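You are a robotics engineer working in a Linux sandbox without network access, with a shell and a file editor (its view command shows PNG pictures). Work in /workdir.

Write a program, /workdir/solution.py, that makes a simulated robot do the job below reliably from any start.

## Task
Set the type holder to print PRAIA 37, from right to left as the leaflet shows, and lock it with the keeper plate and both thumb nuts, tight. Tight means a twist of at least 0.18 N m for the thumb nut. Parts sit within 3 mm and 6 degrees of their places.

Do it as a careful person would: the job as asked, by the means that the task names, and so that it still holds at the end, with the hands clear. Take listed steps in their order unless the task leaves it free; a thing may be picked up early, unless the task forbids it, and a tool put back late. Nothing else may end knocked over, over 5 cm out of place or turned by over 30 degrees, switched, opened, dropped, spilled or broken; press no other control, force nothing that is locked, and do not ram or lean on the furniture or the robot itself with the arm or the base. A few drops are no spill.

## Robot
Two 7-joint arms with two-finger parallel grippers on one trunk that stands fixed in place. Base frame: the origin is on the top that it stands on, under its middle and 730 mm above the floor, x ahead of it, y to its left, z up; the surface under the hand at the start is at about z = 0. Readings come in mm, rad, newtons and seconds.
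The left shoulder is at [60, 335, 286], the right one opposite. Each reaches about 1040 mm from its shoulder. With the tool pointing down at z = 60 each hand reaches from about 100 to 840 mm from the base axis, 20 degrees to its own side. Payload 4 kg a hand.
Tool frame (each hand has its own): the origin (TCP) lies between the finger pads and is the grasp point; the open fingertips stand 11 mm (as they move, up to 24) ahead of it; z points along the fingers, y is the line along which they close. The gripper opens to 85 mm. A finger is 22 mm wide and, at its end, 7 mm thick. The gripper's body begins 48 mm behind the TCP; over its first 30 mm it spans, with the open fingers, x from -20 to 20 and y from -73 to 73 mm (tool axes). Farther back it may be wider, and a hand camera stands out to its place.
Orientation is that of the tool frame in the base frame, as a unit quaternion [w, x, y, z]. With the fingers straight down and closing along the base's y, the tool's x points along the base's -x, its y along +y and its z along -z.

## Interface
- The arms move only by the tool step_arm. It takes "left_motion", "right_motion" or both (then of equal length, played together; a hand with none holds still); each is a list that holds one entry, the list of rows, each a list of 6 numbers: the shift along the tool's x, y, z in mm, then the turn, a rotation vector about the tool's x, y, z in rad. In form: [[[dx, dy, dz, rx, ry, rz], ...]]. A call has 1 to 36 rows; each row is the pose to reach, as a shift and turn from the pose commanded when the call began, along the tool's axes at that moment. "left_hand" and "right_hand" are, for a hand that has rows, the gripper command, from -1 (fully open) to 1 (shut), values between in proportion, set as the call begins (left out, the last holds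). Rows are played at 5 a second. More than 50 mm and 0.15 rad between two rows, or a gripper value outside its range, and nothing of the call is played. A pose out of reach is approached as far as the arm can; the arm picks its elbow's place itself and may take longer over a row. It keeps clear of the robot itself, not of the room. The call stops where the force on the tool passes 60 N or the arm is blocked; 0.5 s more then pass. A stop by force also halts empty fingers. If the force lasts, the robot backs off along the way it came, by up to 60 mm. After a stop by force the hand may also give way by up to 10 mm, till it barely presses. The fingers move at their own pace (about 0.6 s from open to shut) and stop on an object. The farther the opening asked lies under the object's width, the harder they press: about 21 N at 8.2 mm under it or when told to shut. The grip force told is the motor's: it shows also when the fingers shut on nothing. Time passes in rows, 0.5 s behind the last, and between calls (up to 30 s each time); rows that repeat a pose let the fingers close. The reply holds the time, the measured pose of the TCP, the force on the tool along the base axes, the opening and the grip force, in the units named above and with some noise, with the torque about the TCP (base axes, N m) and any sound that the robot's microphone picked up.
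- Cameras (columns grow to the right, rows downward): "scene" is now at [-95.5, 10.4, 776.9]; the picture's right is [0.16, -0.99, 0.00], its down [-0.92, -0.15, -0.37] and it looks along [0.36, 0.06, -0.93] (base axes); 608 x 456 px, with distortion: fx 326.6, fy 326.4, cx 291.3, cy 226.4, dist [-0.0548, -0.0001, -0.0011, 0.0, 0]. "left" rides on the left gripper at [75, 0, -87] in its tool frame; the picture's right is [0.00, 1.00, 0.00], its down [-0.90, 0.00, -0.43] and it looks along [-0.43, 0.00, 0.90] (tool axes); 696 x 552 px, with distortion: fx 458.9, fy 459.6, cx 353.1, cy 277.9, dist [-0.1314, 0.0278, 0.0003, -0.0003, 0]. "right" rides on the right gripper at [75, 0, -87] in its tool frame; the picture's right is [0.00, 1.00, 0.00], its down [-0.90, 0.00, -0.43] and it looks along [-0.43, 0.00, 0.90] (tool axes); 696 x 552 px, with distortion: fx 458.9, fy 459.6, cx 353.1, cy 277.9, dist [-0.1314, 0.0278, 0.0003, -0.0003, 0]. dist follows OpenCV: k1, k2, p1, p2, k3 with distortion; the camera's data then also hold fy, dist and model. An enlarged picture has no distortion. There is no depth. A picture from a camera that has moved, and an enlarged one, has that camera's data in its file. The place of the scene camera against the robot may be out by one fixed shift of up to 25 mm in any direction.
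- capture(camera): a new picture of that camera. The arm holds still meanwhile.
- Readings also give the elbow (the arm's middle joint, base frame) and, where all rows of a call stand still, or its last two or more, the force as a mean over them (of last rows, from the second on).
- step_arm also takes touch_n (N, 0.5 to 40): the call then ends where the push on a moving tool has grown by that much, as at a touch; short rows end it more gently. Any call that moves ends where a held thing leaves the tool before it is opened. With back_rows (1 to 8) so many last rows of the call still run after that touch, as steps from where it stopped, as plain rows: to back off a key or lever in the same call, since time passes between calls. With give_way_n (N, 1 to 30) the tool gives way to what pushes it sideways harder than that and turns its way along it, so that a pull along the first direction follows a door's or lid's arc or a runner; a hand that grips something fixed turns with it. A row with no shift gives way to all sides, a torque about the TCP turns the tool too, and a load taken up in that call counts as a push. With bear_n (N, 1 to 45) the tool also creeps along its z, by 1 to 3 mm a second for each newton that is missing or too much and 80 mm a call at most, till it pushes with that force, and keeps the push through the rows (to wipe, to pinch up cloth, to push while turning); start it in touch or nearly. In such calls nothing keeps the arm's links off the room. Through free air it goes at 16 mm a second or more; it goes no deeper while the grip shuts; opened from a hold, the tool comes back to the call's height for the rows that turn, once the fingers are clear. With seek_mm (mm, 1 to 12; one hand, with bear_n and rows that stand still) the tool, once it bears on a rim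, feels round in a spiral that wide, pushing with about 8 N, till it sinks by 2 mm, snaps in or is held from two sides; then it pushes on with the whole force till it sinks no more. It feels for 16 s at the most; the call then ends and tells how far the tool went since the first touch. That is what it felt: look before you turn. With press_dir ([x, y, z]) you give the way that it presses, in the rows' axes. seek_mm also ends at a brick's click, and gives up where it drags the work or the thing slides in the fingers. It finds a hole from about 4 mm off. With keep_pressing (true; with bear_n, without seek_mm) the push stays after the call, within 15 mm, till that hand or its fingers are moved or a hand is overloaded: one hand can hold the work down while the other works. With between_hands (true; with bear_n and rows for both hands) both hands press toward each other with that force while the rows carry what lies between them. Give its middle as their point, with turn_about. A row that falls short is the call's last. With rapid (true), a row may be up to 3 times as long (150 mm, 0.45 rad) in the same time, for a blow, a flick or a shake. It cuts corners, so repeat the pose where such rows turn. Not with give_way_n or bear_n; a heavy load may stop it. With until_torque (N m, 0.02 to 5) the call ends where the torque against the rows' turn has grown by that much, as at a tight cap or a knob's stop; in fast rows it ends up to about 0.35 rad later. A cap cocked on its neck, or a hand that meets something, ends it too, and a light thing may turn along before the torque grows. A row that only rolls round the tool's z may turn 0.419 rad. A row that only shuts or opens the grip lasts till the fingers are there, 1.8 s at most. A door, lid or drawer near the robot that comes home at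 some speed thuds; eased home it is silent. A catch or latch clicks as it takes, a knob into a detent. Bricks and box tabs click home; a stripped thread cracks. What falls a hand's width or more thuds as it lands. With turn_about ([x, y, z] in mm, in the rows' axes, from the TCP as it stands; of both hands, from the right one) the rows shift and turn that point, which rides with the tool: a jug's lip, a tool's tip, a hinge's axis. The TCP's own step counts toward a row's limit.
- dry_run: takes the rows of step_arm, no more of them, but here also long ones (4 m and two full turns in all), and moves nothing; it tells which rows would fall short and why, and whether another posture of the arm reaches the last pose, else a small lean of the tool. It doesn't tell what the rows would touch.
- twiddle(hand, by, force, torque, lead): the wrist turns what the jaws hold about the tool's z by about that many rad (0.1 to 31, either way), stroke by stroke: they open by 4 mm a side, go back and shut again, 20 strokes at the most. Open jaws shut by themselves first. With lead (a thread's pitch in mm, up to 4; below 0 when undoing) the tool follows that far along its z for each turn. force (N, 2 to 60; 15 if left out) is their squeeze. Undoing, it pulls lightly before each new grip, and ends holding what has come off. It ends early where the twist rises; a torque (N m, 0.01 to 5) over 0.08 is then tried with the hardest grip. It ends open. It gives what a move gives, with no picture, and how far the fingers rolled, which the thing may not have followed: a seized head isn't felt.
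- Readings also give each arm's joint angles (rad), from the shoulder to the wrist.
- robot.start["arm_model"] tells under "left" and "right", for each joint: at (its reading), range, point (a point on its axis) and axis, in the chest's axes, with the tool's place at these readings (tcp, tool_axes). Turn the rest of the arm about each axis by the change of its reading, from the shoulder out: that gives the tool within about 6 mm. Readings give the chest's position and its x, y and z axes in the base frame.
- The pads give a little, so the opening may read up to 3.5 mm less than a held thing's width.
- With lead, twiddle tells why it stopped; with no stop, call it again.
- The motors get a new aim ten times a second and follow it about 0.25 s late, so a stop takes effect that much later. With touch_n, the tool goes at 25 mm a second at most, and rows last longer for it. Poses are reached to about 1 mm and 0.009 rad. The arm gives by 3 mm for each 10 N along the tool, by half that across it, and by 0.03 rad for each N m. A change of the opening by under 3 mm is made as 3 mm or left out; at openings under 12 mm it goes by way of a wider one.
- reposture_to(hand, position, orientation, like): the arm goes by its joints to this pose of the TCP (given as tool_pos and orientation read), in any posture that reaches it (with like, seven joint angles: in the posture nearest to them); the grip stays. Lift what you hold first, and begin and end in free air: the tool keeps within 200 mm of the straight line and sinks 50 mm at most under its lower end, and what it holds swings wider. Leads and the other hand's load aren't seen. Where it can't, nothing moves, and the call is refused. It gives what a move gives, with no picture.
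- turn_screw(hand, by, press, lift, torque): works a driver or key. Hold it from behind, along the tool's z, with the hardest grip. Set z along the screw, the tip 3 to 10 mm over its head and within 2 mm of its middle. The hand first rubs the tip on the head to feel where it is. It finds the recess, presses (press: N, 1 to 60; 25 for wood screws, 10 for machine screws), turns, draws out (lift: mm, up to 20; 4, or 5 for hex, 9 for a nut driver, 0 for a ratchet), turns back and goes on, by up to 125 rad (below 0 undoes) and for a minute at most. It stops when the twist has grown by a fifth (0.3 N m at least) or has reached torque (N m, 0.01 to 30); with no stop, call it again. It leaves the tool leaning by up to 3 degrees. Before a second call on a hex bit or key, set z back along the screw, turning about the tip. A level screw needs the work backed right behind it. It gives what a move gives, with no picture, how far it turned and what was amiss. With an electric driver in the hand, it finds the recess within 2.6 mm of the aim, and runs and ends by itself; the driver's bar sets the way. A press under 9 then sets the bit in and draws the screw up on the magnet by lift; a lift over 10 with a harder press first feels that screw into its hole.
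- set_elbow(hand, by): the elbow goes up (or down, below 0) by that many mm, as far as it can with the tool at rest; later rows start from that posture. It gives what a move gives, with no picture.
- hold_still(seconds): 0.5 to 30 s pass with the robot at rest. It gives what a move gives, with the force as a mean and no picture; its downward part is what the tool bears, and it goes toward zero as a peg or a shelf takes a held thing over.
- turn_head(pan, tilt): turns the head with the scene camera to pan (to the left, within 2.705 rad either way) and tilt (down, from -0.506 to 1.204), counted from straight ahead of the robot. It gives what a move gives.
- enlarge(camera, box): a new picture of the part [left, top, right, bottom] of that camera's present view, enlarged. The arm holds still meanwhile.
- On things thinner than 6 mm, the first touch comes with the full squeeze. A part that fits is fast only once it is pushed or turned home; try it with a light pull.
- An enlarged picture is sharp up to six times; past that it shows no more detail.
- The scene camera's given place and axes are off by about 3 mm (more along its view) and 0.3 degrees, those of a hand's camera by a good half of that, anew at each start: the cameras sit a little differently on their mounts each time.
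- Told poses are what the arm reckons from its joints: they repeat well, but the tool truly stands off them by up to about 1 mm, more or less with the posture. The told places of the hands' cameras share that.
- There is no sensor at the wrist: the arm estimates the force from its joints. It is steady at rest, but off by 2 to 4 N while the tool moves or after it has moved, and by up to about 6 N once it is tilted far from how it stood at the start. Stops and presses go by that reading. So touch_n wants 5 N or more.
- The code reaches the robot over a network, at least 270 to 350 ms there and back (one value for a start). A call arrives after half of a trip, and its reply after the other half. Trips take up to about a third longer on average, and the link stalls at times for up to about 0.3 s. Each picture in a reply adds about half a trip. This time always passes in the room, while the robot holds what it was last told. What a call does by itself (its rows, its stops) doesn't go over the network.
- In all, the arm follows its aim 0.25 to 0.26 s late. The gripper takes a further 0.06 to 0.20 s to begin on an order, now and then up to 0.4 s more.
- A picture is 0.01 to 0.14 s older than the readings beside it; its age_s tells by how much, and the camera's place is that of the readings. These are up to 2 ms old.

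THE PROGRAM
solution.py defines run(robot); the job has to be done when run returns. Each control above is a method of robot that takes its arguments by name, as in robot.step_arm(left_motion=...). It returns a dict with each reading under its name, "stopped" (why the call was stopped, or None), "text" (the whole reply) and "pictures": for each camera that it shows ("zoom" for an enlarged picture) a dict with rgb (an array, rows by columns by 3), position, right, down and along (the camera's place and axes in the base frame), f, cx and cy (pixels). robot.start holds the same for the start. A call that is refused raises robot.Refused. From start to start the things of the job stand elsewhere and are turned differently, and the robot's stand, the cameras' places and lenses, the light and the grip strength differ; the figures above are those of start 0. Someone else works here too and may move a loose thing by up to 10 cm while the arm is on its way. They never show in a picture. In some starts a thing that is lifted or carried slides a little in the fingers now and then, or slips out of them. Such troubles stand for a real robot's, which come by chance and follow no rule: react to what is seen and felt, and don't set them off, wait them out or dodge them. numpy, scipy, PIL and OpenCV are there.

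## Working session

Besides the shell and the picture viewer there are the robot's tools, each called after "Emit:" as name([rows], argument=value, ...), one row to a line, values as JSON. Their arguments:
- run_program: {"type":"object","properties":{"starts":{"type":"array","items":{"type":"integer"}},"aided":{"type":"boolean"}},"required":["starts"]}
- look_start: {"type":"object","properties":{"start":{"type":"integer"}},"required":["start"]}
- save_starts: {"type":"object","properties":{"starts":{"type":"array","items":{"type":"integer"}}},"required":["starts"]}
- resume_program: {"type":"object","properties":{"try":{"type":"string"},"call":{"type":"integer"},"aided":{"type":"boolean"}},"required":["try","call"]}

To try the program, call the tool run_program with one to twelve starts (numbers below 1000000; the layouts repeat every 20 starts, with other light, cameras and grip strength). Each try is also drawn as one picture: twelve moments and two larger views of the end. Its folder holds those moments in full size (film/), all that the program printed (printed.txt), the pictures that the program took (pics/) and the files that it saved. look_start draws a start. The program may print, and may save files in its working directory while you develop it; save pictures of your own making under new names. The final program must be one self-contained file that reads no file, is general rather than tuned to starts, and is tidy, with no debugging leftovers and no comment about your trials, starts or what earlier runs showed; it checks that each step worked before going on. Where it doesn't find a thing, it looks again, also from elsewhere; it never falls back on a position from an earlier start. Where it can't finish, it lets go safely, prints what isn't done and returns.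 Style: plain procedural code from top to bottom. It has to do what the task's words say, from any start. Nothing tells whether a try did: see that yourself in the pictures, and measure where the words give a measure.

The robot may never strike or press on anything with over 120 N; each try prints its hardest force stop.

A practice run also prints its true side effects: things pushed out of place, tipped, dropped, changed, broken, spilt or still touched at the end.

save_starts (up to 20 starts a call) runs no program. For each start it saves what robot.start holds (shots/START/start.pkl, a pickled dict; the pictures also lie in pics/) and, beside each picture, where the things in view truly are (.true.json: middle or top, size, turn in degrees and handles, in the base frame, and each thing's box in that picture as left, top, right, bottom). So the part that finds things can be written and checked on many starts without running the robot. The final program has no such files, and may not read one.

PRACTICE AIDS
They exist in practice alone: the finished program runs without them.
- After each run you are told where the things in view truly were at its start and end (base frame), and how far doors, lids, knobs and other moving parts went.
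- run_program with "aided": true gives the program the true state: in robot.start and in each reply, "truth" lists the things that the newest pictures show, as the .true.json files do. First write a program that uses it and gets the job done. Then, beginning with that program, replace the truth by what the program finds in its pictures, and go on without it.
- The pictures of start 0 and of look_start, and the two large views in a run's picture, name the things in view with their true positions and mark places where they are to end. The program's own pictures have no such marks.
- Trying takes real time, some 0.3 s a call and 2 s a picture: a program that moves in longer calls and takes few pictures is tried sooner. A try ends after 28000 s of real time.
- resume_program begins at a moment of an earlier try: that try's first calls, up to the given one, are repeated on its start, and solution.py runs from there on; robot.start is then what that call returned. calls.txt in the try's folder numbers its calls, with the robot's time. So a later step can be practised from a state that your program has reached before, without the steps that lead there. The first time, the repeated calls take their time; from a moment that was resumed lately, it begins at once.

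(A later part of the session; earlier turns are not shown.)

Emit:
run_program(starts=[250,251,252,253,254,255,256,257,258,259])

```text
start 250: the program ran to its end; ended at 1110 s after 407 calls; force stops 0; side effects: none; picture: runs/046_start250/film.png
truly, at the start (base frame, mm): type holder middle [429.0, 60.0, 23.0], turned -93.0 degrees; letter p slug middle [466.0, 228.0, 12.0], turned -36.0 degrees; letter r slug middle [425.0, -250.0, 12.0], turned -77.0 degrees; letter a slug middle [313.0, 140.0, 12.0], turned 21.0 degrees; letter i slug middle [271.0, -169.0, 12.0], turned 65.0 degrees; letter a slug middle [306.0, -28.0, 12.0], turned -139.0 degrees; figure three slug middle [309.0, 286.0, 12.0], turned -78.0 degrees; figure seven slug middle [313.0, -79.0, 12.0], turned -148.0 degrees; keeper plate middle [211.0, 80.0, 4.0], turned -113.0 degrees; thumb nut middle [391.0, -89.0, 8.0], turned 165.0 degrees; thumb nut middle [454.0, -131.0, 8.0], turned -7.0 degrees; heel tip middle [360.0, -368.0, 135.0], turned -90.0 degrees; heel lift middle [360.0, -368.0, 126.0], turned -90.0 degrees; heel trim middle [360.0, -368.0, 118.0], turned -90.0 degrees; heel leaflet middle [629.0, -198.0, 133.0], turned -90.0 degrees; cracked heel block middle [360.0, -368.0, 101.0], turned -90.0 degrees
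truly, at the end (base frame, mm): type holder middle [429.0, 60.0, 23.0], turned -94.0 degrees; letter p slug middle [381.0, 10.0, 26.0], turned -94.0 degrees; letter r slug middle [382.0, 26.0, 26.0], turned -94.0 degrees; letter a slug middle [383.0, 43.0, 26.0], turned -94.0 degrees; letter i slug middle [384.0, 58.0, 26.0], turned 86.0 degrees; letter a slug middle [385.0, 74.0, 26.0], turned -93.0 degrees; figure three slug middle [386.0, 100.0, 26.0], turned -94.0 degrees; figure seven slug middle [387.0, 116.0, 26.0], turned -93.0 degrees; keeper plate middle [384.0, 63.0, 26.0], turned -94.0 degrees; thumb nut middle [389.0, 147.0, 38.0], turned 147.0 degrees; thumb nut middle [379.0, -21.0, 38.0], turned -3.0 degrees; scrap tray middle [320.0, -695.0, 15.0], turned -90.0 degrees; lasted sandal middle [360.0, -458.0, 74.0], turned -90.0 degrees; heeling cradle middle [360.0, -455.0, 48.0], turned -90.0 degrees; heel tip middle [360.0, -368.0, 135.0], turned -90.0 degrees; heel lift middle [360.0, -368.0, 126.0], turned -90.0 degrees

start 251: the program ran to its end; ended at 1682 s after 701 calls; force stops 0; side effects: none; picture: runs/046_start251/film.png
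truly, at the start (base frame, mm): type holder middle [371.0, 11.0, 23.0], turned -91.0 degrees; letter p slug middle [215.0, 167.0, 12.0], turned 149.0 degrees; letter r slug middle [365.0, -271.0, 12.0], turned 36.0 degrees; letter a slug middle [210.0, -142.0, 12.0], turned -58.0 degrees; letter i slug middle [132.0, 41.0, 12.0], turned -161.0 degrees; letter a slug middle [323.0, 269.0, 12.0], turned -56.0 degrees; figure three slug middle [88.0, 136.0, 12.0], turned -109.0 degrees; figure seven slug middle [139.0, -16.0, 12.0], turned 81.0 degrees; keeper plate middle [229.0, 16.0, 4.0], turned -94.0 degrees; thumb nut middle [356.0, -135.0, 8.0], turned 25.0 degrees; thumb nut middle [425.0, -138.0, 8.0], turned -145.0 degrees; heel leaflet middle [579.0, -248.0, 133.0], turned -90.0 degrees; heel tip middle [310.0, -417.0, 135.0], turned -90.0 degrees; heel lift middle [310.0, -417.0, 126.0], turned -90.0 degrees; heel trim middle [310.0, -417.0, 118.0], turned -90.0 degrees; cracked heel block middle [310.0, -418.0, 101.0], turned -90.0 degrees
truly, at the end (base frame, mm): type holder middle [371.0, 11.0, 23.0], turned -91.0 degrees; letter p slug middle [325.0, -41.0, 26.0], turned -91.0 degrees; letter r slug middle [325.0, -25.0, 26.0], turned -91.0 degrees; letter a slug middle [326.0, 23.0, 26.0], turned -91.0 degrees; letter i slug middle [325.0, 7.0, 26.0], turned 89.0 degrees; letter a slug middle [326.0, -8.0, 26.0], turned -91.0 degrees; figure three slug middle [326.0, 49.0, 26.0], turned -91.0 degrees; figure seven slug middle [326.0, 65.0, 26.0], turned -91.0 degrees; keeper plate middle [326.0, 13.0, 26.0], turned -91.0 degrees; thumb nut middle [327.0, 96.0, 38.0], turned 40.0 degrees; thumb nut middle [324.0, -72.0, 38.0], turned -177.0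 degrees; scrap tray middle [270.0, -745.0, 15.0], turned -90.0 degrees; lasted sandal middle [310.0, -508.0, 74.0], turned -90.0 degrees; heeling cradle middle [310.0, -505.0, 48.0], turned -90.0 degrees; heel tip middle [310.0, -417.0, 135.0], turned -90.0 degrees; heel lift middle [310.0, -417.0, 126.0], turned -90.0 degrees

start 252: the program ran to its end; ended at 944 s after 319 calls; force stops 0; side effects: none; picture: runs/046_start252/film.png
truly, at the start (base frame, mm): type holder middle [412.0, 13.0, 23.0], turned -97.0 degrees; letter p slug middle [143.0, 88.0, 12.0], turned 135.0 degrees; letter r slug middle [184.0, -92.0, 12.0], turned -86.0 degrees; letter a slug middle [245.0, 175.0, 12.0], turned -15.0 degrees; letter i slug middle [277.0, -164.0, 12.0], turned 102.0 degrees; letter a slug middle [307.0, 244.0, 12.0], turned 94.0 degrees; figure three slug middle [421.0, 214.0, 12.0], turned 1.0 degrees; figure seven slug middle [488.0, -280.0, 12.0], turned -65.0 degrees; keeper plate middle [260.0, -21.0, 4.0], turned -103.0 degrees; thumb nut middle [435.0, -213.0, 8.0], turned 173.0 degrees; thumb nut middle [294.0, -255.0, 8.0], turned -53.0 degrees; heel tip middle [360.0, -417.0, 135.0], turned -90.0 degrees; heel lift middle [360.0, -417.0, 126.0], turned -90.0 degrees; heel trim middle [360.0, -417.0, 118.0], turned -90.0 degrees; cracked heel block middle [360.0, -418.0, 101.0], turned -90.0 degrees; foil die leaflet middle [633.0, 192.0, 133.0], turned -89.0 degrees
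truly, at the end (base frame, mm): type holder middle [412.0, 13.0, 23.0], turned -96.0 degrees; letter p slug middle [361.0, -35.0, 26.0], turned -96.0 degrees; letter r slug middle [363.0, -19.0, 26.0], turned -96.0 degrees; letter a slug middle [367.0, 29.0, 26.0], turned -97.0 degrees; letter i slug middle [366.0, 13.0, 26.0], turned 84.0 degrees; letter a slug middle [364.0, -2.0, 26.0], turned -96.0 degrees; figure three slug middle [371.0, 55.0, 26.0], turned -96.0 degrees; figure seven slug middle [372.0, 71.0, 26.0], turned -97.0 degrees; keeper plate middle [366.0, 17.0, 26.0], turned -96.0 degrees; thumb nut middle [357.0, -66.0, 38.0], turned 176.0 degrees; thumb nut middle [376.0, 101.0, 38.0], turned -77.0 degrees; scrap tray middle [320.0, -745.0, 15.0], turned -90.0 degrees; lasted sandal middle [360.0, -508.0, 74.0], turned -90.0 degrees; heeling cradle middle [360.0, -505.0, 48.0], turned -90.0 degrees; heel tip middle [360.0, -417.0, 135.0], turned -90.0 degrees; heel lift middle [360.0, -417.0, 126.0], turned -90.0 degrees

start 253: the program ran to its end; ended at 935 s after 339 calls; force stops 0; side effects: none; picture: runs/046_start253/film.png
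truly, at the start (base frame, mm): type holder middle [410.0, -30.0, 23.0], turned -97.0 degrees; letter p slug middle [223.0, 130.0, 12.0], turned -147.0 degrees; letter r slug middle [323.0, -285.0, 12.0], turned 40.0 degrees; letter a slug middle [192.0, -26.0, 12.0], turned 39.0 degrees; letter i slug middle [228.0, -204.0, 12.0], turned 150.0 degrees; letter a slug middle [230.0, 211.0, 12.0], turned 46.0 degrees; figure three slug middle [308.0, 151.0, 12.0], turned -29.0 degrees; figure seven slug middle [243.0, -276.0, 12.0], turned 168.0 degrees; keeper plate middle [263.0, -60.0, 4.0], turned -91.0 degrees; thumb nut middle [413.0, -196.0, 8.0], turned 131.0 degrees; thumb nut middle [282.0, -202.0, 8.0], turned 160.0 degrees; heel tip middle [360.0, -468.0, 135.0], turned -90.0 degrees; heel lift middle [360.0, -468.0, 126.0], turned -90.0 degrees; heel trim middle [360.0, -468.0, 118.0], turned -90.0 degrees; cracked heel block middle [360.0, -468.0, 101.0], turned -90.0 degrees; foil die leaflet middle [624.0, 170.0, 133.0], turned -92.0 degrees
truly, at the end (base frame, mm): type holder middle [410.0, -30.0, 23.0], turned -96.0 degrees; letter p slug middle [359.0, -78.0, 26.0], turned -96.0 degrees; letter r slug middle [361.0, -62.0, 26.0], turned -96.0 degrees; letter a slug middle [363.0, -45.0, 26.0], turned -96.0 degrees; letter i slug middle [365.0, -30.0, 26.0], turned 84.0 degrees; letter a slug middle [366.0, -13.0, 26.0], turned -96.0 degrees; figure three slug middle [369.0, 12.0, 26.0], turned -96.0 degrees; figure seven slug middle [371.0, 27.0, 26.0], turned -96.0 degrees; keeper plate middle [365.0, -26.0, 26.0], turned -96.0 degrees; thumb nut middle [355.0, -108.0, 38.0], turned 104.0 degrees; thumb nut middle [374.0, 59.0, 38.0],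 turned 176.0 degrees; scrap tray middle [320.0, -795.0, 15.0], turned -90.0 degrees; lasted sandal middle [360.0, -558.0, 74.0], turned -90.0 degrees; heel tip middle [360.0, -468.0, 135.0], turned -90.0 degrees; heel lift middle [360.0, -468.0, 126.0], turned -90.0 degrees; heel trim middle [360.0, -468.0, 118.0], turned -90.0 degrees

start 254: the program ran to its end; ended at 1006 s after 363 calls; force stops 0; side effects: none; picture: runs/046_start254/film.png
truly, at the start (base frame, mm): type holder middle [402.0, 123.0, 23.0], turned -82.0 degrees; letter p slug middle [224.0, 155.0, 12.0], turned 10.0 degrees; letter r slug middle [240.0, -113.0, 12.0], turned 148.0 degrees; letter a slug middle [455.0, 346.0, 12.0], turned 143.0 degrees; letter i slug middle [401.0, -183.0, 12.0], turned -10.0 degrees; letter a slug middle [335.0, 293.0, 12.0], turned 119.0 degrees; figure three slug middle [248.0, 94.0, 12.0], turned 109.0 degrees; figure seven slug middle [202.0, -15.0, 12.0], turned 77.0 degrees; keeper plate middle [150.0, 144.0, 4.0], turned 105.0 degrees; thumb nut middle [341.0, -37.0, 8.0], turned 178.0 degrees; thumb nut middle [430.0, -36.0, 8.0], turned 6.0 degrees; heel tip middle [360.0, -318.0, 135.0], turned -90.0 degrees; heel lift middle [360.0, -318.0, 126.0], turned -90.0 degrees; heel trim middle [360.0, -318.0, 118.0], turned -90.0 degrees; cracked heel block middle [360.0, -318.0, 101.0], turned -90.0 degrees; foil die leaflet middle [613.0, 315.0, 133.0], turned -91.0 degrees
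truly, at the end (base frame, mm): type holder middle [402.0, 123.0, 23.0], turned -82.0 degrees; letter p slug middle [365.0, 64.0, 26.0], turned -82.0 degrees; letter r slug middle [362.0, 80.0, 26.0], turned -82.0 degrees; letter a slug middle [360.0, 97.0, 26.0], turned -82.0 degrees; letter i slug middle [358.0, 112.0, 26.0], turned -82.0 degrees; letter a slug middle [356.0, 127.0, 26.0], turned -82.0 degrees; figure three slug middle [352.0, 154.0, 26.0], turned -82.0 degrees; figure seven slug middle [350.0, 169.0, 26.0], turned -82.0 degrees; keeper plate middle [358.0, 117.0, 26.0], turned 98.0 degrees; thumb nut middle [346.0, 200.0, 38.0], turned 153.0 degrees; thumb nut middle [369.0, 34.0, 38.0], turned 9.0 degrees; scrap tray middle [320.0, -645.0, 15.0], turned -90.0 degrees; lasted sandal middle [360.0, -408.0, 74.0], turned -90.0 degrees

start 255: the program ran to its end; ended at 1593 s after 637 calls; force stops 0; side effects: none; picture: runs/046_start255/film.png
truly, at the start (base frame, mm): type holder middle [376.0, 23.0, 23.0], turned -92.0 degrees; letter p slug middle [99.0, 16.0, 12.0], turned 107.0 degrees; letter r slug middle [112.0, -182.0, 12.0], turned -81.0 degrees; letter a slug middle [113.0, 69.0, 12.0], turned 151.0 degrees; letter i slug middle [197.0, -275.0, 12.0], turned 70.0 degrees; letter a slug middle [292.0, 248.0, 12.0], turned 34.0 degrees; figure three slug middle [223.0, 165.0, 12.0], turned -61.0 degrees; figure seven slug middle [216.0, -147.0, 12.0], turned 53.0 degrees; keeper plate middle [212.0, 24.0, 4.0], turned -108.0 degrees; thumb nut middle [267.0, -135.0, 8.0], turned -60.0 degrees; thumb nut middle [297.0, -241.0, 8.0], turned 141.0 degrees; heel tip middle [310.0, -417.0, 135.0], turned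 -90.0 degrees; heel lift middle [310.0, -418.0, 126.0], turned -90.0 degrees; heel trim middle [310.0, -418.0, 118.0], turned -90.0 degrees; cracked heel block middle [310.0, -418.0, 101.0], turned -90.0 degrees; foil die leaflet middle [581.0, 199.0, 133.0], turned -90.0 degrees
truly, at the end (base frame, mm): type holder middle [376.0, 23.0, 23.0], turned -92.0 degrees; letter p slug middle [328.0, -28.0, 26.0], turned -92.0 degrees; letter r slug middle [329.0, -12.0, 26.0], turned -92.0 degrees; letter a slug middle [331.0, 36.0, 26.0], turned -92.0 degrees; letter i slug middle [331.0, 20.0, 26.0], turned 87.0 degrees; letter a slug middle [330.0, 5.0, 26.0], turned -92.0 degrees; figure three slug middle [332.0, 62.0, 26.0], turned -92.0 degrees; figure seven slug middle [333.0, 78.0, 26.0], turned -92.0 degrees; keeper plate middle [331.0, 26.0, 26.0], turned -92.0 degrees; thumb nut middle [327.0, -59.0, 38.0], turned -111.0 degrees; thumb nut middle [334.0, 109.0, 38.0], turned 146.0 degrees; scrap tray middle [270.0, -745.0, 15.0], turned -90.0 degrees; lasted sandal middle [310.0, -508.0, 74.0], turned -90.0 degrees; heeling cradle middle [310.0, -505.0, 48.0], turned -90.0 degrees; heel tip middle [310.0, -417.0, 135.0], turned -90.0 degrees; heel lift middle [310.0, -418.0, 126.0], turned -90.0 degrees

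start 256: the program ran to its end; ended at 1188 s after 472 calls; force stops 0; side effects: none; picture: runs/046_start256/film.png
truly, at the start (base frame, mm): type holder middle [424.0, 25.0, 23.0], turned -86.0 degrees; letter p slug middle [218.0, 207.0, 12.0], turned -2.0 degrees; letter r slug middle [233.0, -246.0, 12.0], turned 110.0 degrees; letter a slug middle [383.0, 216.0, 12.0], turned -107.0 degrees; letter i slug middle [325.0, -158.0, 12.0], turned 126.0 degrees; letter a slug middle [306.0, -113.0, 12.0], turned -11.0 degrees; figure three slug middle [268.0, 234.0, 12.0], turned 125.0 degrees; figure seven slug middle [204.0, -35.0, 12.0], turned 48.0 degrees; keeper plate middle [265.0, 20.0, 4.0], turned -85.0 degrees; thumb nut middle [456.0, -129.0, 8.0], turned 22.0 degrees; thumb nut middle [453.0, -250.0, 8.0], turned 15.0 degrees; figure four slug middle [400.0, 165.0, 12.0], turned -90.0 degrees; heel tip middle [360.0, -418.0, 135.0], turned -90.0 degrees; heel lift middle [360.0, -418.0, 126.0], turned -90.0 degrees; foil die leaflet middle [635.0, 196.0, 133.0], turned -91.0 degrees; heel trim middle [360.0, -418.0, 118.0], turned -90.0 degrees
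truly, at the end (base frame, mm): type holder middle [424.0, 25.0, 23.0], turned -86.0 degrees; letter p slug middle [382.0, -31.0, 26.0], turned -86.0 degrees; letter r slug middle [381.0, -16.0, 26.0], turned -86.0 degrees; letter a slug middle [378.0, 32.0, 26.0], turned -86.0 degrees; letter i slug middle [379.0, 17.0, 26.0], turned 94.0 degrees; letter a slug middle [380.0, 2.0, 26.0], turned -86.0 degrees; figure three slug middle [376.0, 59.0, 26.0], turned -86.0 degrees; figure seven slug middle [375.0, 75.0, 26.0], turned -86.0 degrees; keeper plate middle [379.0, 22.0, 26.0], turned -86.0 degrees; thumb nut middle [384.0, -62.0, 38.0], turned 6.0 degrees; thumb nut middle [373.0, 106.0, 38.0], turned 45.0 degrees; scrap tray middle [320.0, -745.0, 15.0], turned -90.0 degrees; lasted sandal middle [360.0, -508.0, 74.0], turned -90.0 degrees; heeling cradle middle [360.0, -505.0, 48.0], turned -90.0 degrees; heel tip middle [360.0, -418.0, 135.0], turned -90.0 degrees; heel lift middle [360.0, -418.0, 126.0], turned -90.0 degrees

start 257: the program ran to its end; ended at 880 s after 304 calls; force stops 0; side effects: none; picture: runs/046_start257/film.png
truly, at the start (base frame, mm): type holder middle [425.0, 123.0, 23.0], turned -87.0 degrees; letter p slug middle [338.0, 362.0, 12.0], turned 20.0 degrees; letter r slug middle [130.0, 89.0, 12.0], turned 82.0 degrees; letter a slug middle [205.0, 245.0, 12.0], turned -146.0 degrees; letter i slug middle [448.0, -36.0, 12.0], turned -130.0 degrees; letter a slug middle [278.0, 243.0, 12.0], turned 158.0 degrees; figure three slug middle [189.0, 129.0, 12.0], turned -139.0 degrees; figure seven slug middle [198.0, 85.0, 12.0], turned -83.0 degrees; keeper plate middle [294.0, 112.0, 4.0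], turned -87.0 degrees; thumb nut middle [363.0, -38.0, 8.0], turned -150.0 degrees; thumb nut middle [436.0, -117.0, 8.0], turned 100.0 degrees; foil die leaflet middle [634.0, 316.0, 133.0], turned -90.0 degrees; letter l slug middle [340.0, -95.0, 12.0], turned -90.0 degrees; figure four slug middle [400.0, 265.0, 12.0], turned -90.0 degrees; heel tip middle [360.0, -317.0, 135.0], turned -90.0 degrees; heel lift middle [360.0, -317.0, 126.0], turned -90.0 degrees
truly, at the end (base frame, mm): type holder middle [425.0, 123.0, 23.0], turned -87.0 degrees; letter p slug middle [382.0, 67.0, 26.0], turned -87.0 degrees; letter r slug middle [381.0, 83.0, 26.0], turned -87.0 degrees; letter a slug middle [381.0, 100.0, 26.0], turned -87.0 degrees; letter i slug middle [379.0, 115.0, 26.0], turned -87.0 degrees; letter a slug middle [379.0, 131.0, 26.0], turned -88.0 degrees; figure three slug middle [378.0, 158.0, 26.0], turned -87.0 degrees; figure seven slug middle [377.0, 173.0, 26.0], turned -87.0 degrees; keeper plate middle [379.0, 120.0, 26.0], turned -87.0 degrees; thumb nut middle [375.0, 204.0, 38.0], turned -141.0 degrees; thumb nut middle [383.0, 37.0, 38.0], turned 110.0 degrees; scrap tray middle [320.0, -645.0, 15.0], turned -90.0 degrees; lasted sandal middle [360.0, -408.0, 74.0], turned -90.0 degrees

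start 258: the program ran to its end; ended at 971 s after 367 calls; force stops 0; side effects: none; picture: runs/046_start258/film.png
truly, at the start (base frame, mm): type holder middle [426.0, 68.0, 23.0], turned -91.0 degrees; letter p slug middle [141.0, 181.0, 12.0], turned 170.0 degrees; letter r slug middle [208.0, -68.0, 12.0], turned 34.0 degrees; letter a slug middle [206.0, 152.0, 12.0], turned 29.0 degrees; letter i slug middle [306.0, -99.0, 12.0], turned -142.0 degrees; letter a slug middle [205.0, 35.0, 12.0], turned 38.0 degrees; figure three slug middle [198.0, 314.0, 12.0], turned -82.0 degrees; figure seven slug middle [412.0, -190.0, 12.0], turned 135.0 degrees; keeper plate middle [295.0, 66.0, 4.0], turned -86.0 degrees; thumb nut middle [467.0, -77.0, 8.0], turned -23.0 degrees; thumb nut middle [463.0, -126.0, 8.0], turned 91.0 degrees; foil die leaflet middle [622.0, 239.0, 133.0], turned -89.0 degrees; figure four slug middle [400.0, 215.0, 12.0], turned -90.0 degrees; letter l slug middle [340.0, -145.0, 12.0], turned -90.0 degrees; heel tip middle [360.0, -367.0, 135.0], turned -90.0 degrees; heel lift middle [360.0, -367.0, 126.0], turned -90.0 degrees
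truly, at the end (base frame, mm): type holder middle [425.0, 68.0, 23.0], turned -91.0 degrees; letter p slug middle [379.0, 16.0, 26.0], turned -91.0 degrees; letter r slug middle [379.0, 31.0, 26.0], turned -91.0 degrees; letter a slug middle [380.0, 80.0, 26.0], turned -91.0 degrees; letter i slug middle [380.0, 64.0, 26.0], turned 89.0 degrees; letter a slug middle [379.0, 49.0, 26.0], turned -91.0 degrees; figure three slug middle [381.0, 106.0, 26.0], turned -91.0 degrees; figure seven slug middle [381.0, 121.0, 26.0], turned -91.0 degrees; keeper plate middle [379.0, 69.0, 26.0], turned -91.0 degrees; thumb nut middle [382.0, 153.0, 38.0], turned -34.0 degrees; thumb nut middle [378.0, -15.0, 38.0], turned 106.0 degrees; scrap tray middle [320.0, -695.0, 15.0], turned -90.0 degrees; lasted sandal middle [360.0, -458.0, 74.0], turned -90.0 degrees; heeling cradle middle [360.0, -455.0, 48.0], turned -90.0 degrees; heel tip middle [360.0, -367.0, 135.0], turned -90.0 degrees; heel lift middle [360.0, -367.0, 126.0], turned -90.0 degrees

start 259: the program ran to its end; ended at 832 s after 284 calls; force stops 0; side effects: none; picture: runs/046_start259/film.png
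truly, at the start (base frame, mm): type holder middle [417.0, 127.0, 23.0], turned -85.0 degrees; letter p slug middle [384.0, 380.0, 12.0], turned -90.0 degrees; letter r slug middle [407.0, -75.0, 12.0], turned 122.0 degrees; letter a slug middle [195.0, 67.0, 12.0], turned -147.0 degrees; letter i slug middle [308.0, -168.0, 12.0], turned -165.0 degrees; letter a slug middle [273.0, 277.0, 12.0], turned 149.0 degrees; figure three slug middle [166.0, 22.0, 12.0], turned -64.0 degrees; figure seven slug middle [287.0, -98.0, 12.0], turned -18.0 degrees; keeper plate middle [279.0, 111.0, 4.0], turned -97.0 degrees; thumb nut middle [399.0, -23.0, 8.0], turned -4.0 degrees; thumb nut middle [388.0, -143.0, 8.0], turned -30.0 degrees; heel tip middle [360.0, -318.0, 135.0], turned -90.0 degrees; heel lift middle [360.0, -318.0, 126.0], turned -90.0 degrees; heel trim middle [360.0, -318.0, 118.0], turned -90.0 degrees; cracked heel block middle [360.0, -318.0, 101.0], turned -90.0 degrees; figure four slug middle [400.0, 265.0, 12.0], turned -90.0 degrees
truly, at the end (base frame, mm): type holder middle [417.0, 127.0, 23.0], turned -86.0 degrees; letter p slug middle [376.0, 70.0, 26.0], turned -86.0 degrees; letter r slug middle [375.0, 86.0, 26.0], turned -86.0 degrees; letter a slug middle [374.0, 104.0, 26.0], turned -86.0 degrees; letter i slug middle [372.0, 119.0, 26.0], turned 94.0 degrees; letter a slug middle [371.0, 135.0, 26.0], turned -86.0 degrees; figure three slug middle [369.0, 161.0, 26.0], turned -85.0 degrees; figure seven slug middle [367.0, 176.0, 26.0], turned -86.0 degrees; keeper plate middle [372.0, 124.0, 26.0], turned -85.0 degrees; thumb nut middle [378.0, 40.0, 38.0], turned 13.0 degrees; thumb nut middle [365.0, 207.0, 38.0], turned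 -24.0 degrees; scrap tray middle [320.0, -645.0, 15.0], turned -90.0 degrees; lasted sandal middle [360.0, -408.0, 74.0], turned -90.0 degrees
```

```bash
cd /workdir && for d in runs/046_start25*; do echo "== $d  printed: $(wc -c < $d/printed.txt)"; cat $d/printed.txt | head -5; done; ls runs/046_start251 | head -20; head -c 1500 runs/046_start251/calls.txt; echo; tail -n 25 runs/046_start251/calls.txt | cut -c1-260
```

```text
== runs/046_start250  printed: 0
== runs/046_start251  printed: 0
== runs/046_start252  printed: 0
== runs/046_start253  printed: 0
== runs/046_start254  printed: 0
== runs/046_start255  printed: 0
== runs/046_start256  printed: 0
== runs/046_start257  printed: 0
== runs/046_start258  printed: 0
== runs/046_start259  printed: 0
calls.txt
film
film.png
pics
printed.txt
solution.py
1 7.1 s step_arm
2 10.8 s reposture_to
3 18.0 s step_arm
4 19.5 s reposture_to
5 21.0 s turn_head
6 21.4 s capture
7 22.9 s enlarge
8 24.3 s enlarge
9 24.9 s enlarge
10 25.6 s enlarge
11 26.3 s enlarge
12 27.1 s enlarge
13 27.8 s enlarge
14 28.4 s enlarge
15 29.3 s enlarge
16 29.9 s enlarge
17 30.8 s dry_run
18 31.1 s dry_run
19 38.5 s step_arm
20 38.8 s capture
21 43.3 s step_arm
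22 43.6 s capture
23 48.0 s step_arm
24 48.4 s capture
25 49.1 s dry_run
26 49.5 s dry_run
27 49.9 s dry_run
28 50.3 s dry_run
29 52.6 s step_arm
30 52.9 s capture
31 53.5 s enlarge
32 56.1 s step_arm
33 58.4 s step_arm
34 60.0 s step_arm
35 61.9 s step_arm
36 66.2 s step_arm
37 66.5 s capture
38 68.9 s step_arm
39 69.3 s capture
40 69.8 s enlarge
41 72.5 s step_arm
42 75.1 s step_arm
43 77.0 s step_arm
44 78.6 s step_arm
45 80.7 s step_arm
46 81.0 s capture
47 81.5 s enlarge
48 87.4 s step_arm
49 89.2 s reposture_to
50 89.6 s dry_run
51 89.9 s dry_run
52 97.2 s step_arm
53 97.5 s capture
54 102.1 s step_arm
55 102.5 s capture
56 106.9 s step_arm
57 107.3 s capture
58 107.9 s dry_run
59 108.3 s dry_run
60 111.0 s step_arm
61 111.4 s capture
62 111.8 s enlarge
63 114.5 s step_arm
64 116.8 s step_arm
65 118.5 s step_arm
66 120.1 s step_arm
67 120.8 s dry_run
68 125.8 s step_arm
69 126.2 s capture
70 127.7 s step_arm
71 128.0 s capture
72 128.6 s enlarge
73 131.3 s step_arm
74 133.9 s step_arm
75 135.8 s step_arm
76 137.2 s step_arm
77 139.2 s step_arm
78 139.7 s capture
79 140.2 s enlarge
80 140.8 s d
677 1461.3 s capture
678 1463.0 s step_arm
679 1463.3 s capture
680 1463.8 s enlarge
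681 1465.9 s step_arm
682 1469.2 s step_arm
683 1533.7 s twiddle
684 1534.1 s capture
685 1534.6 s enlarge
686 1535.9 s step_arm
687 1606.2 s twiddle
688 1606.5 s capture
689 1607.1 s enlarge
690 1608.5 s step_arm
691 1650.5 s twiddle
692 1650.9 s capture
693 1651.4 s enlarge
694 1652.8 s step_arm
695 1668.5 s twiddle
696 1668.8 s capture
697 1669.3 s enlarge
698 1671.2 s step_arm
699 1673.2 s step_arm
700 1680.7 s step_arm
701 1681.9 s reposture_to
```

View /workdir/runs/046_start251/film.png

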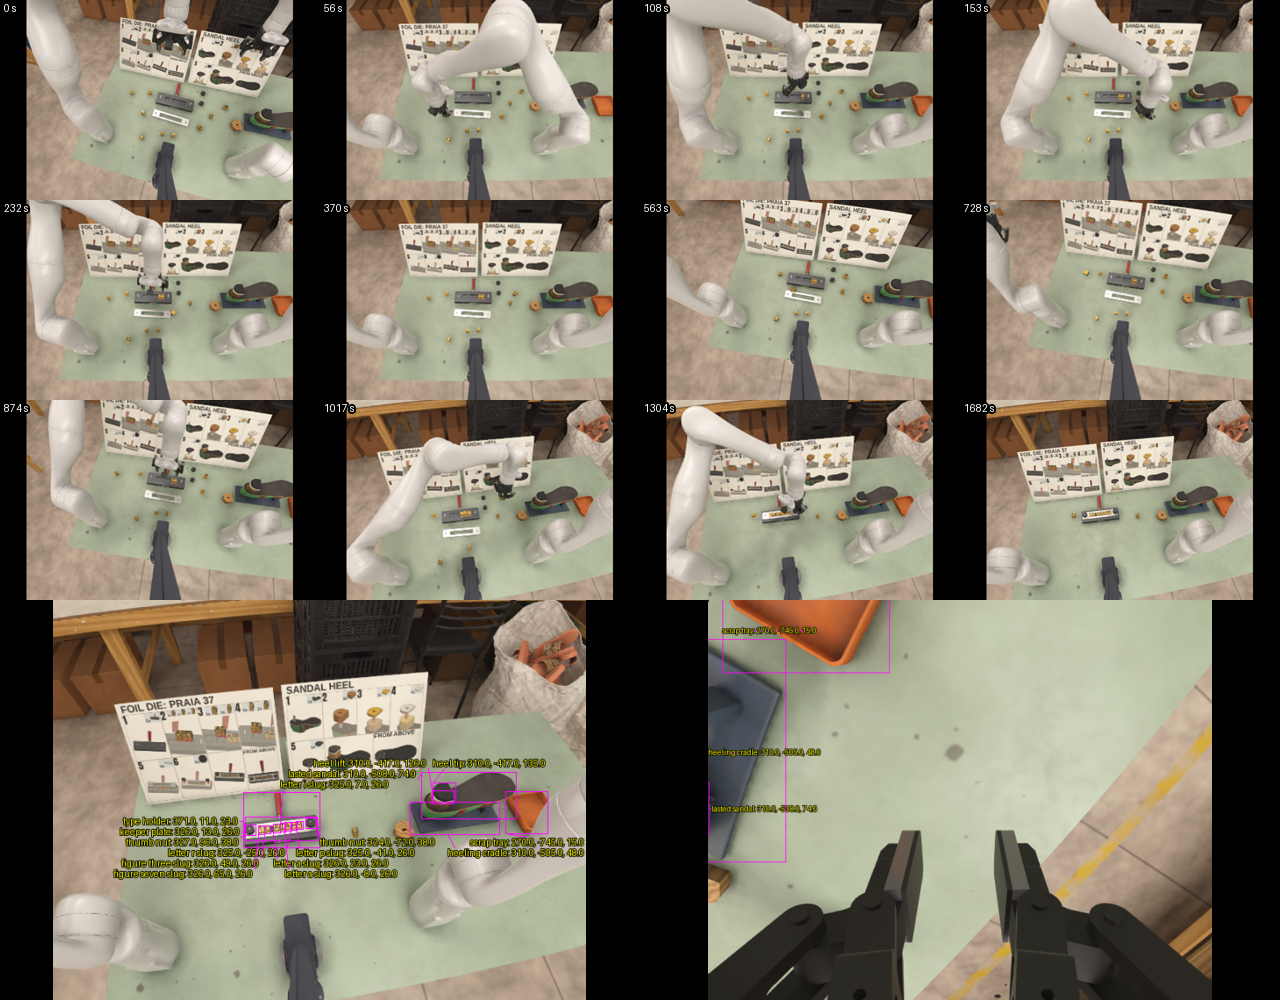

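```bash
cd /workdir && for d in runs/046_start25*; do echo "== $d  turn_head at: $(grep turn_head $d/calls.txt | awk '{printf "%s(%ds) ",$1,$2}')"; echo "   twiddle at: $(grep twiddle $d/calls.txt | awk '{printf "%s ",$1}')"; done; cmp solution.py runs/046_start251/solution.py && echo same; cp solution.py dev/solution_final_046.py
```

```text
== runs/046_start250  turn_head at: 5(18s) 178(287s) 283(635s) 324(739s) 
   twiddle at: 255 259 263 388 393 397 401 
== runs/046_start251  turn_head at: 5(21s) 93(166s) 124(216s) 167(313s) 211(404s) 288(562s) 330(653s) 371(737s) 455(914s) 
   twiddle at: 650 654 658 662 683 687 691 695 
== runs/046_start252  turn_head at: 5(25s) 
   twiddle at: 266 270 274 301 305 309 313 
== runs/046_start253  turn_head at: 5(18s) 135(236s) 
   twiddle at: 288 292 296 325 329 333 
== runs/046_start254  turn_head at: 5(19s) 
   twiddle at: 313 317 321 348 352 356 
== runs/046_start255  turn_head at: 5(26s) 125(262s) 168(349s) 320(652s) 371(745s) 493(973s) 565(1099s) 
   twiddle at: 592 596 600 623 627 631 
== runs/046_start256  turn_head at: 5(19s) 33(64s) 196(319s) 241(416s) 
   twiddle at: 415 419 423 427 431 454 458 462 466 
== runs/046_start257  turn_head at: 5(18s) 
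   twiddle at: 248 252 256 260 286 290 294 298 
== runs/046_start258  turn_head at: 5(21s) 151(252s) 
   twiddle at: 309 313 317 321 348 352 356 360 
== runs/046_start259  turn_head at: 5(19s) 
   twiddle at: 228 232 236 240 266 270 274 278 
same
```

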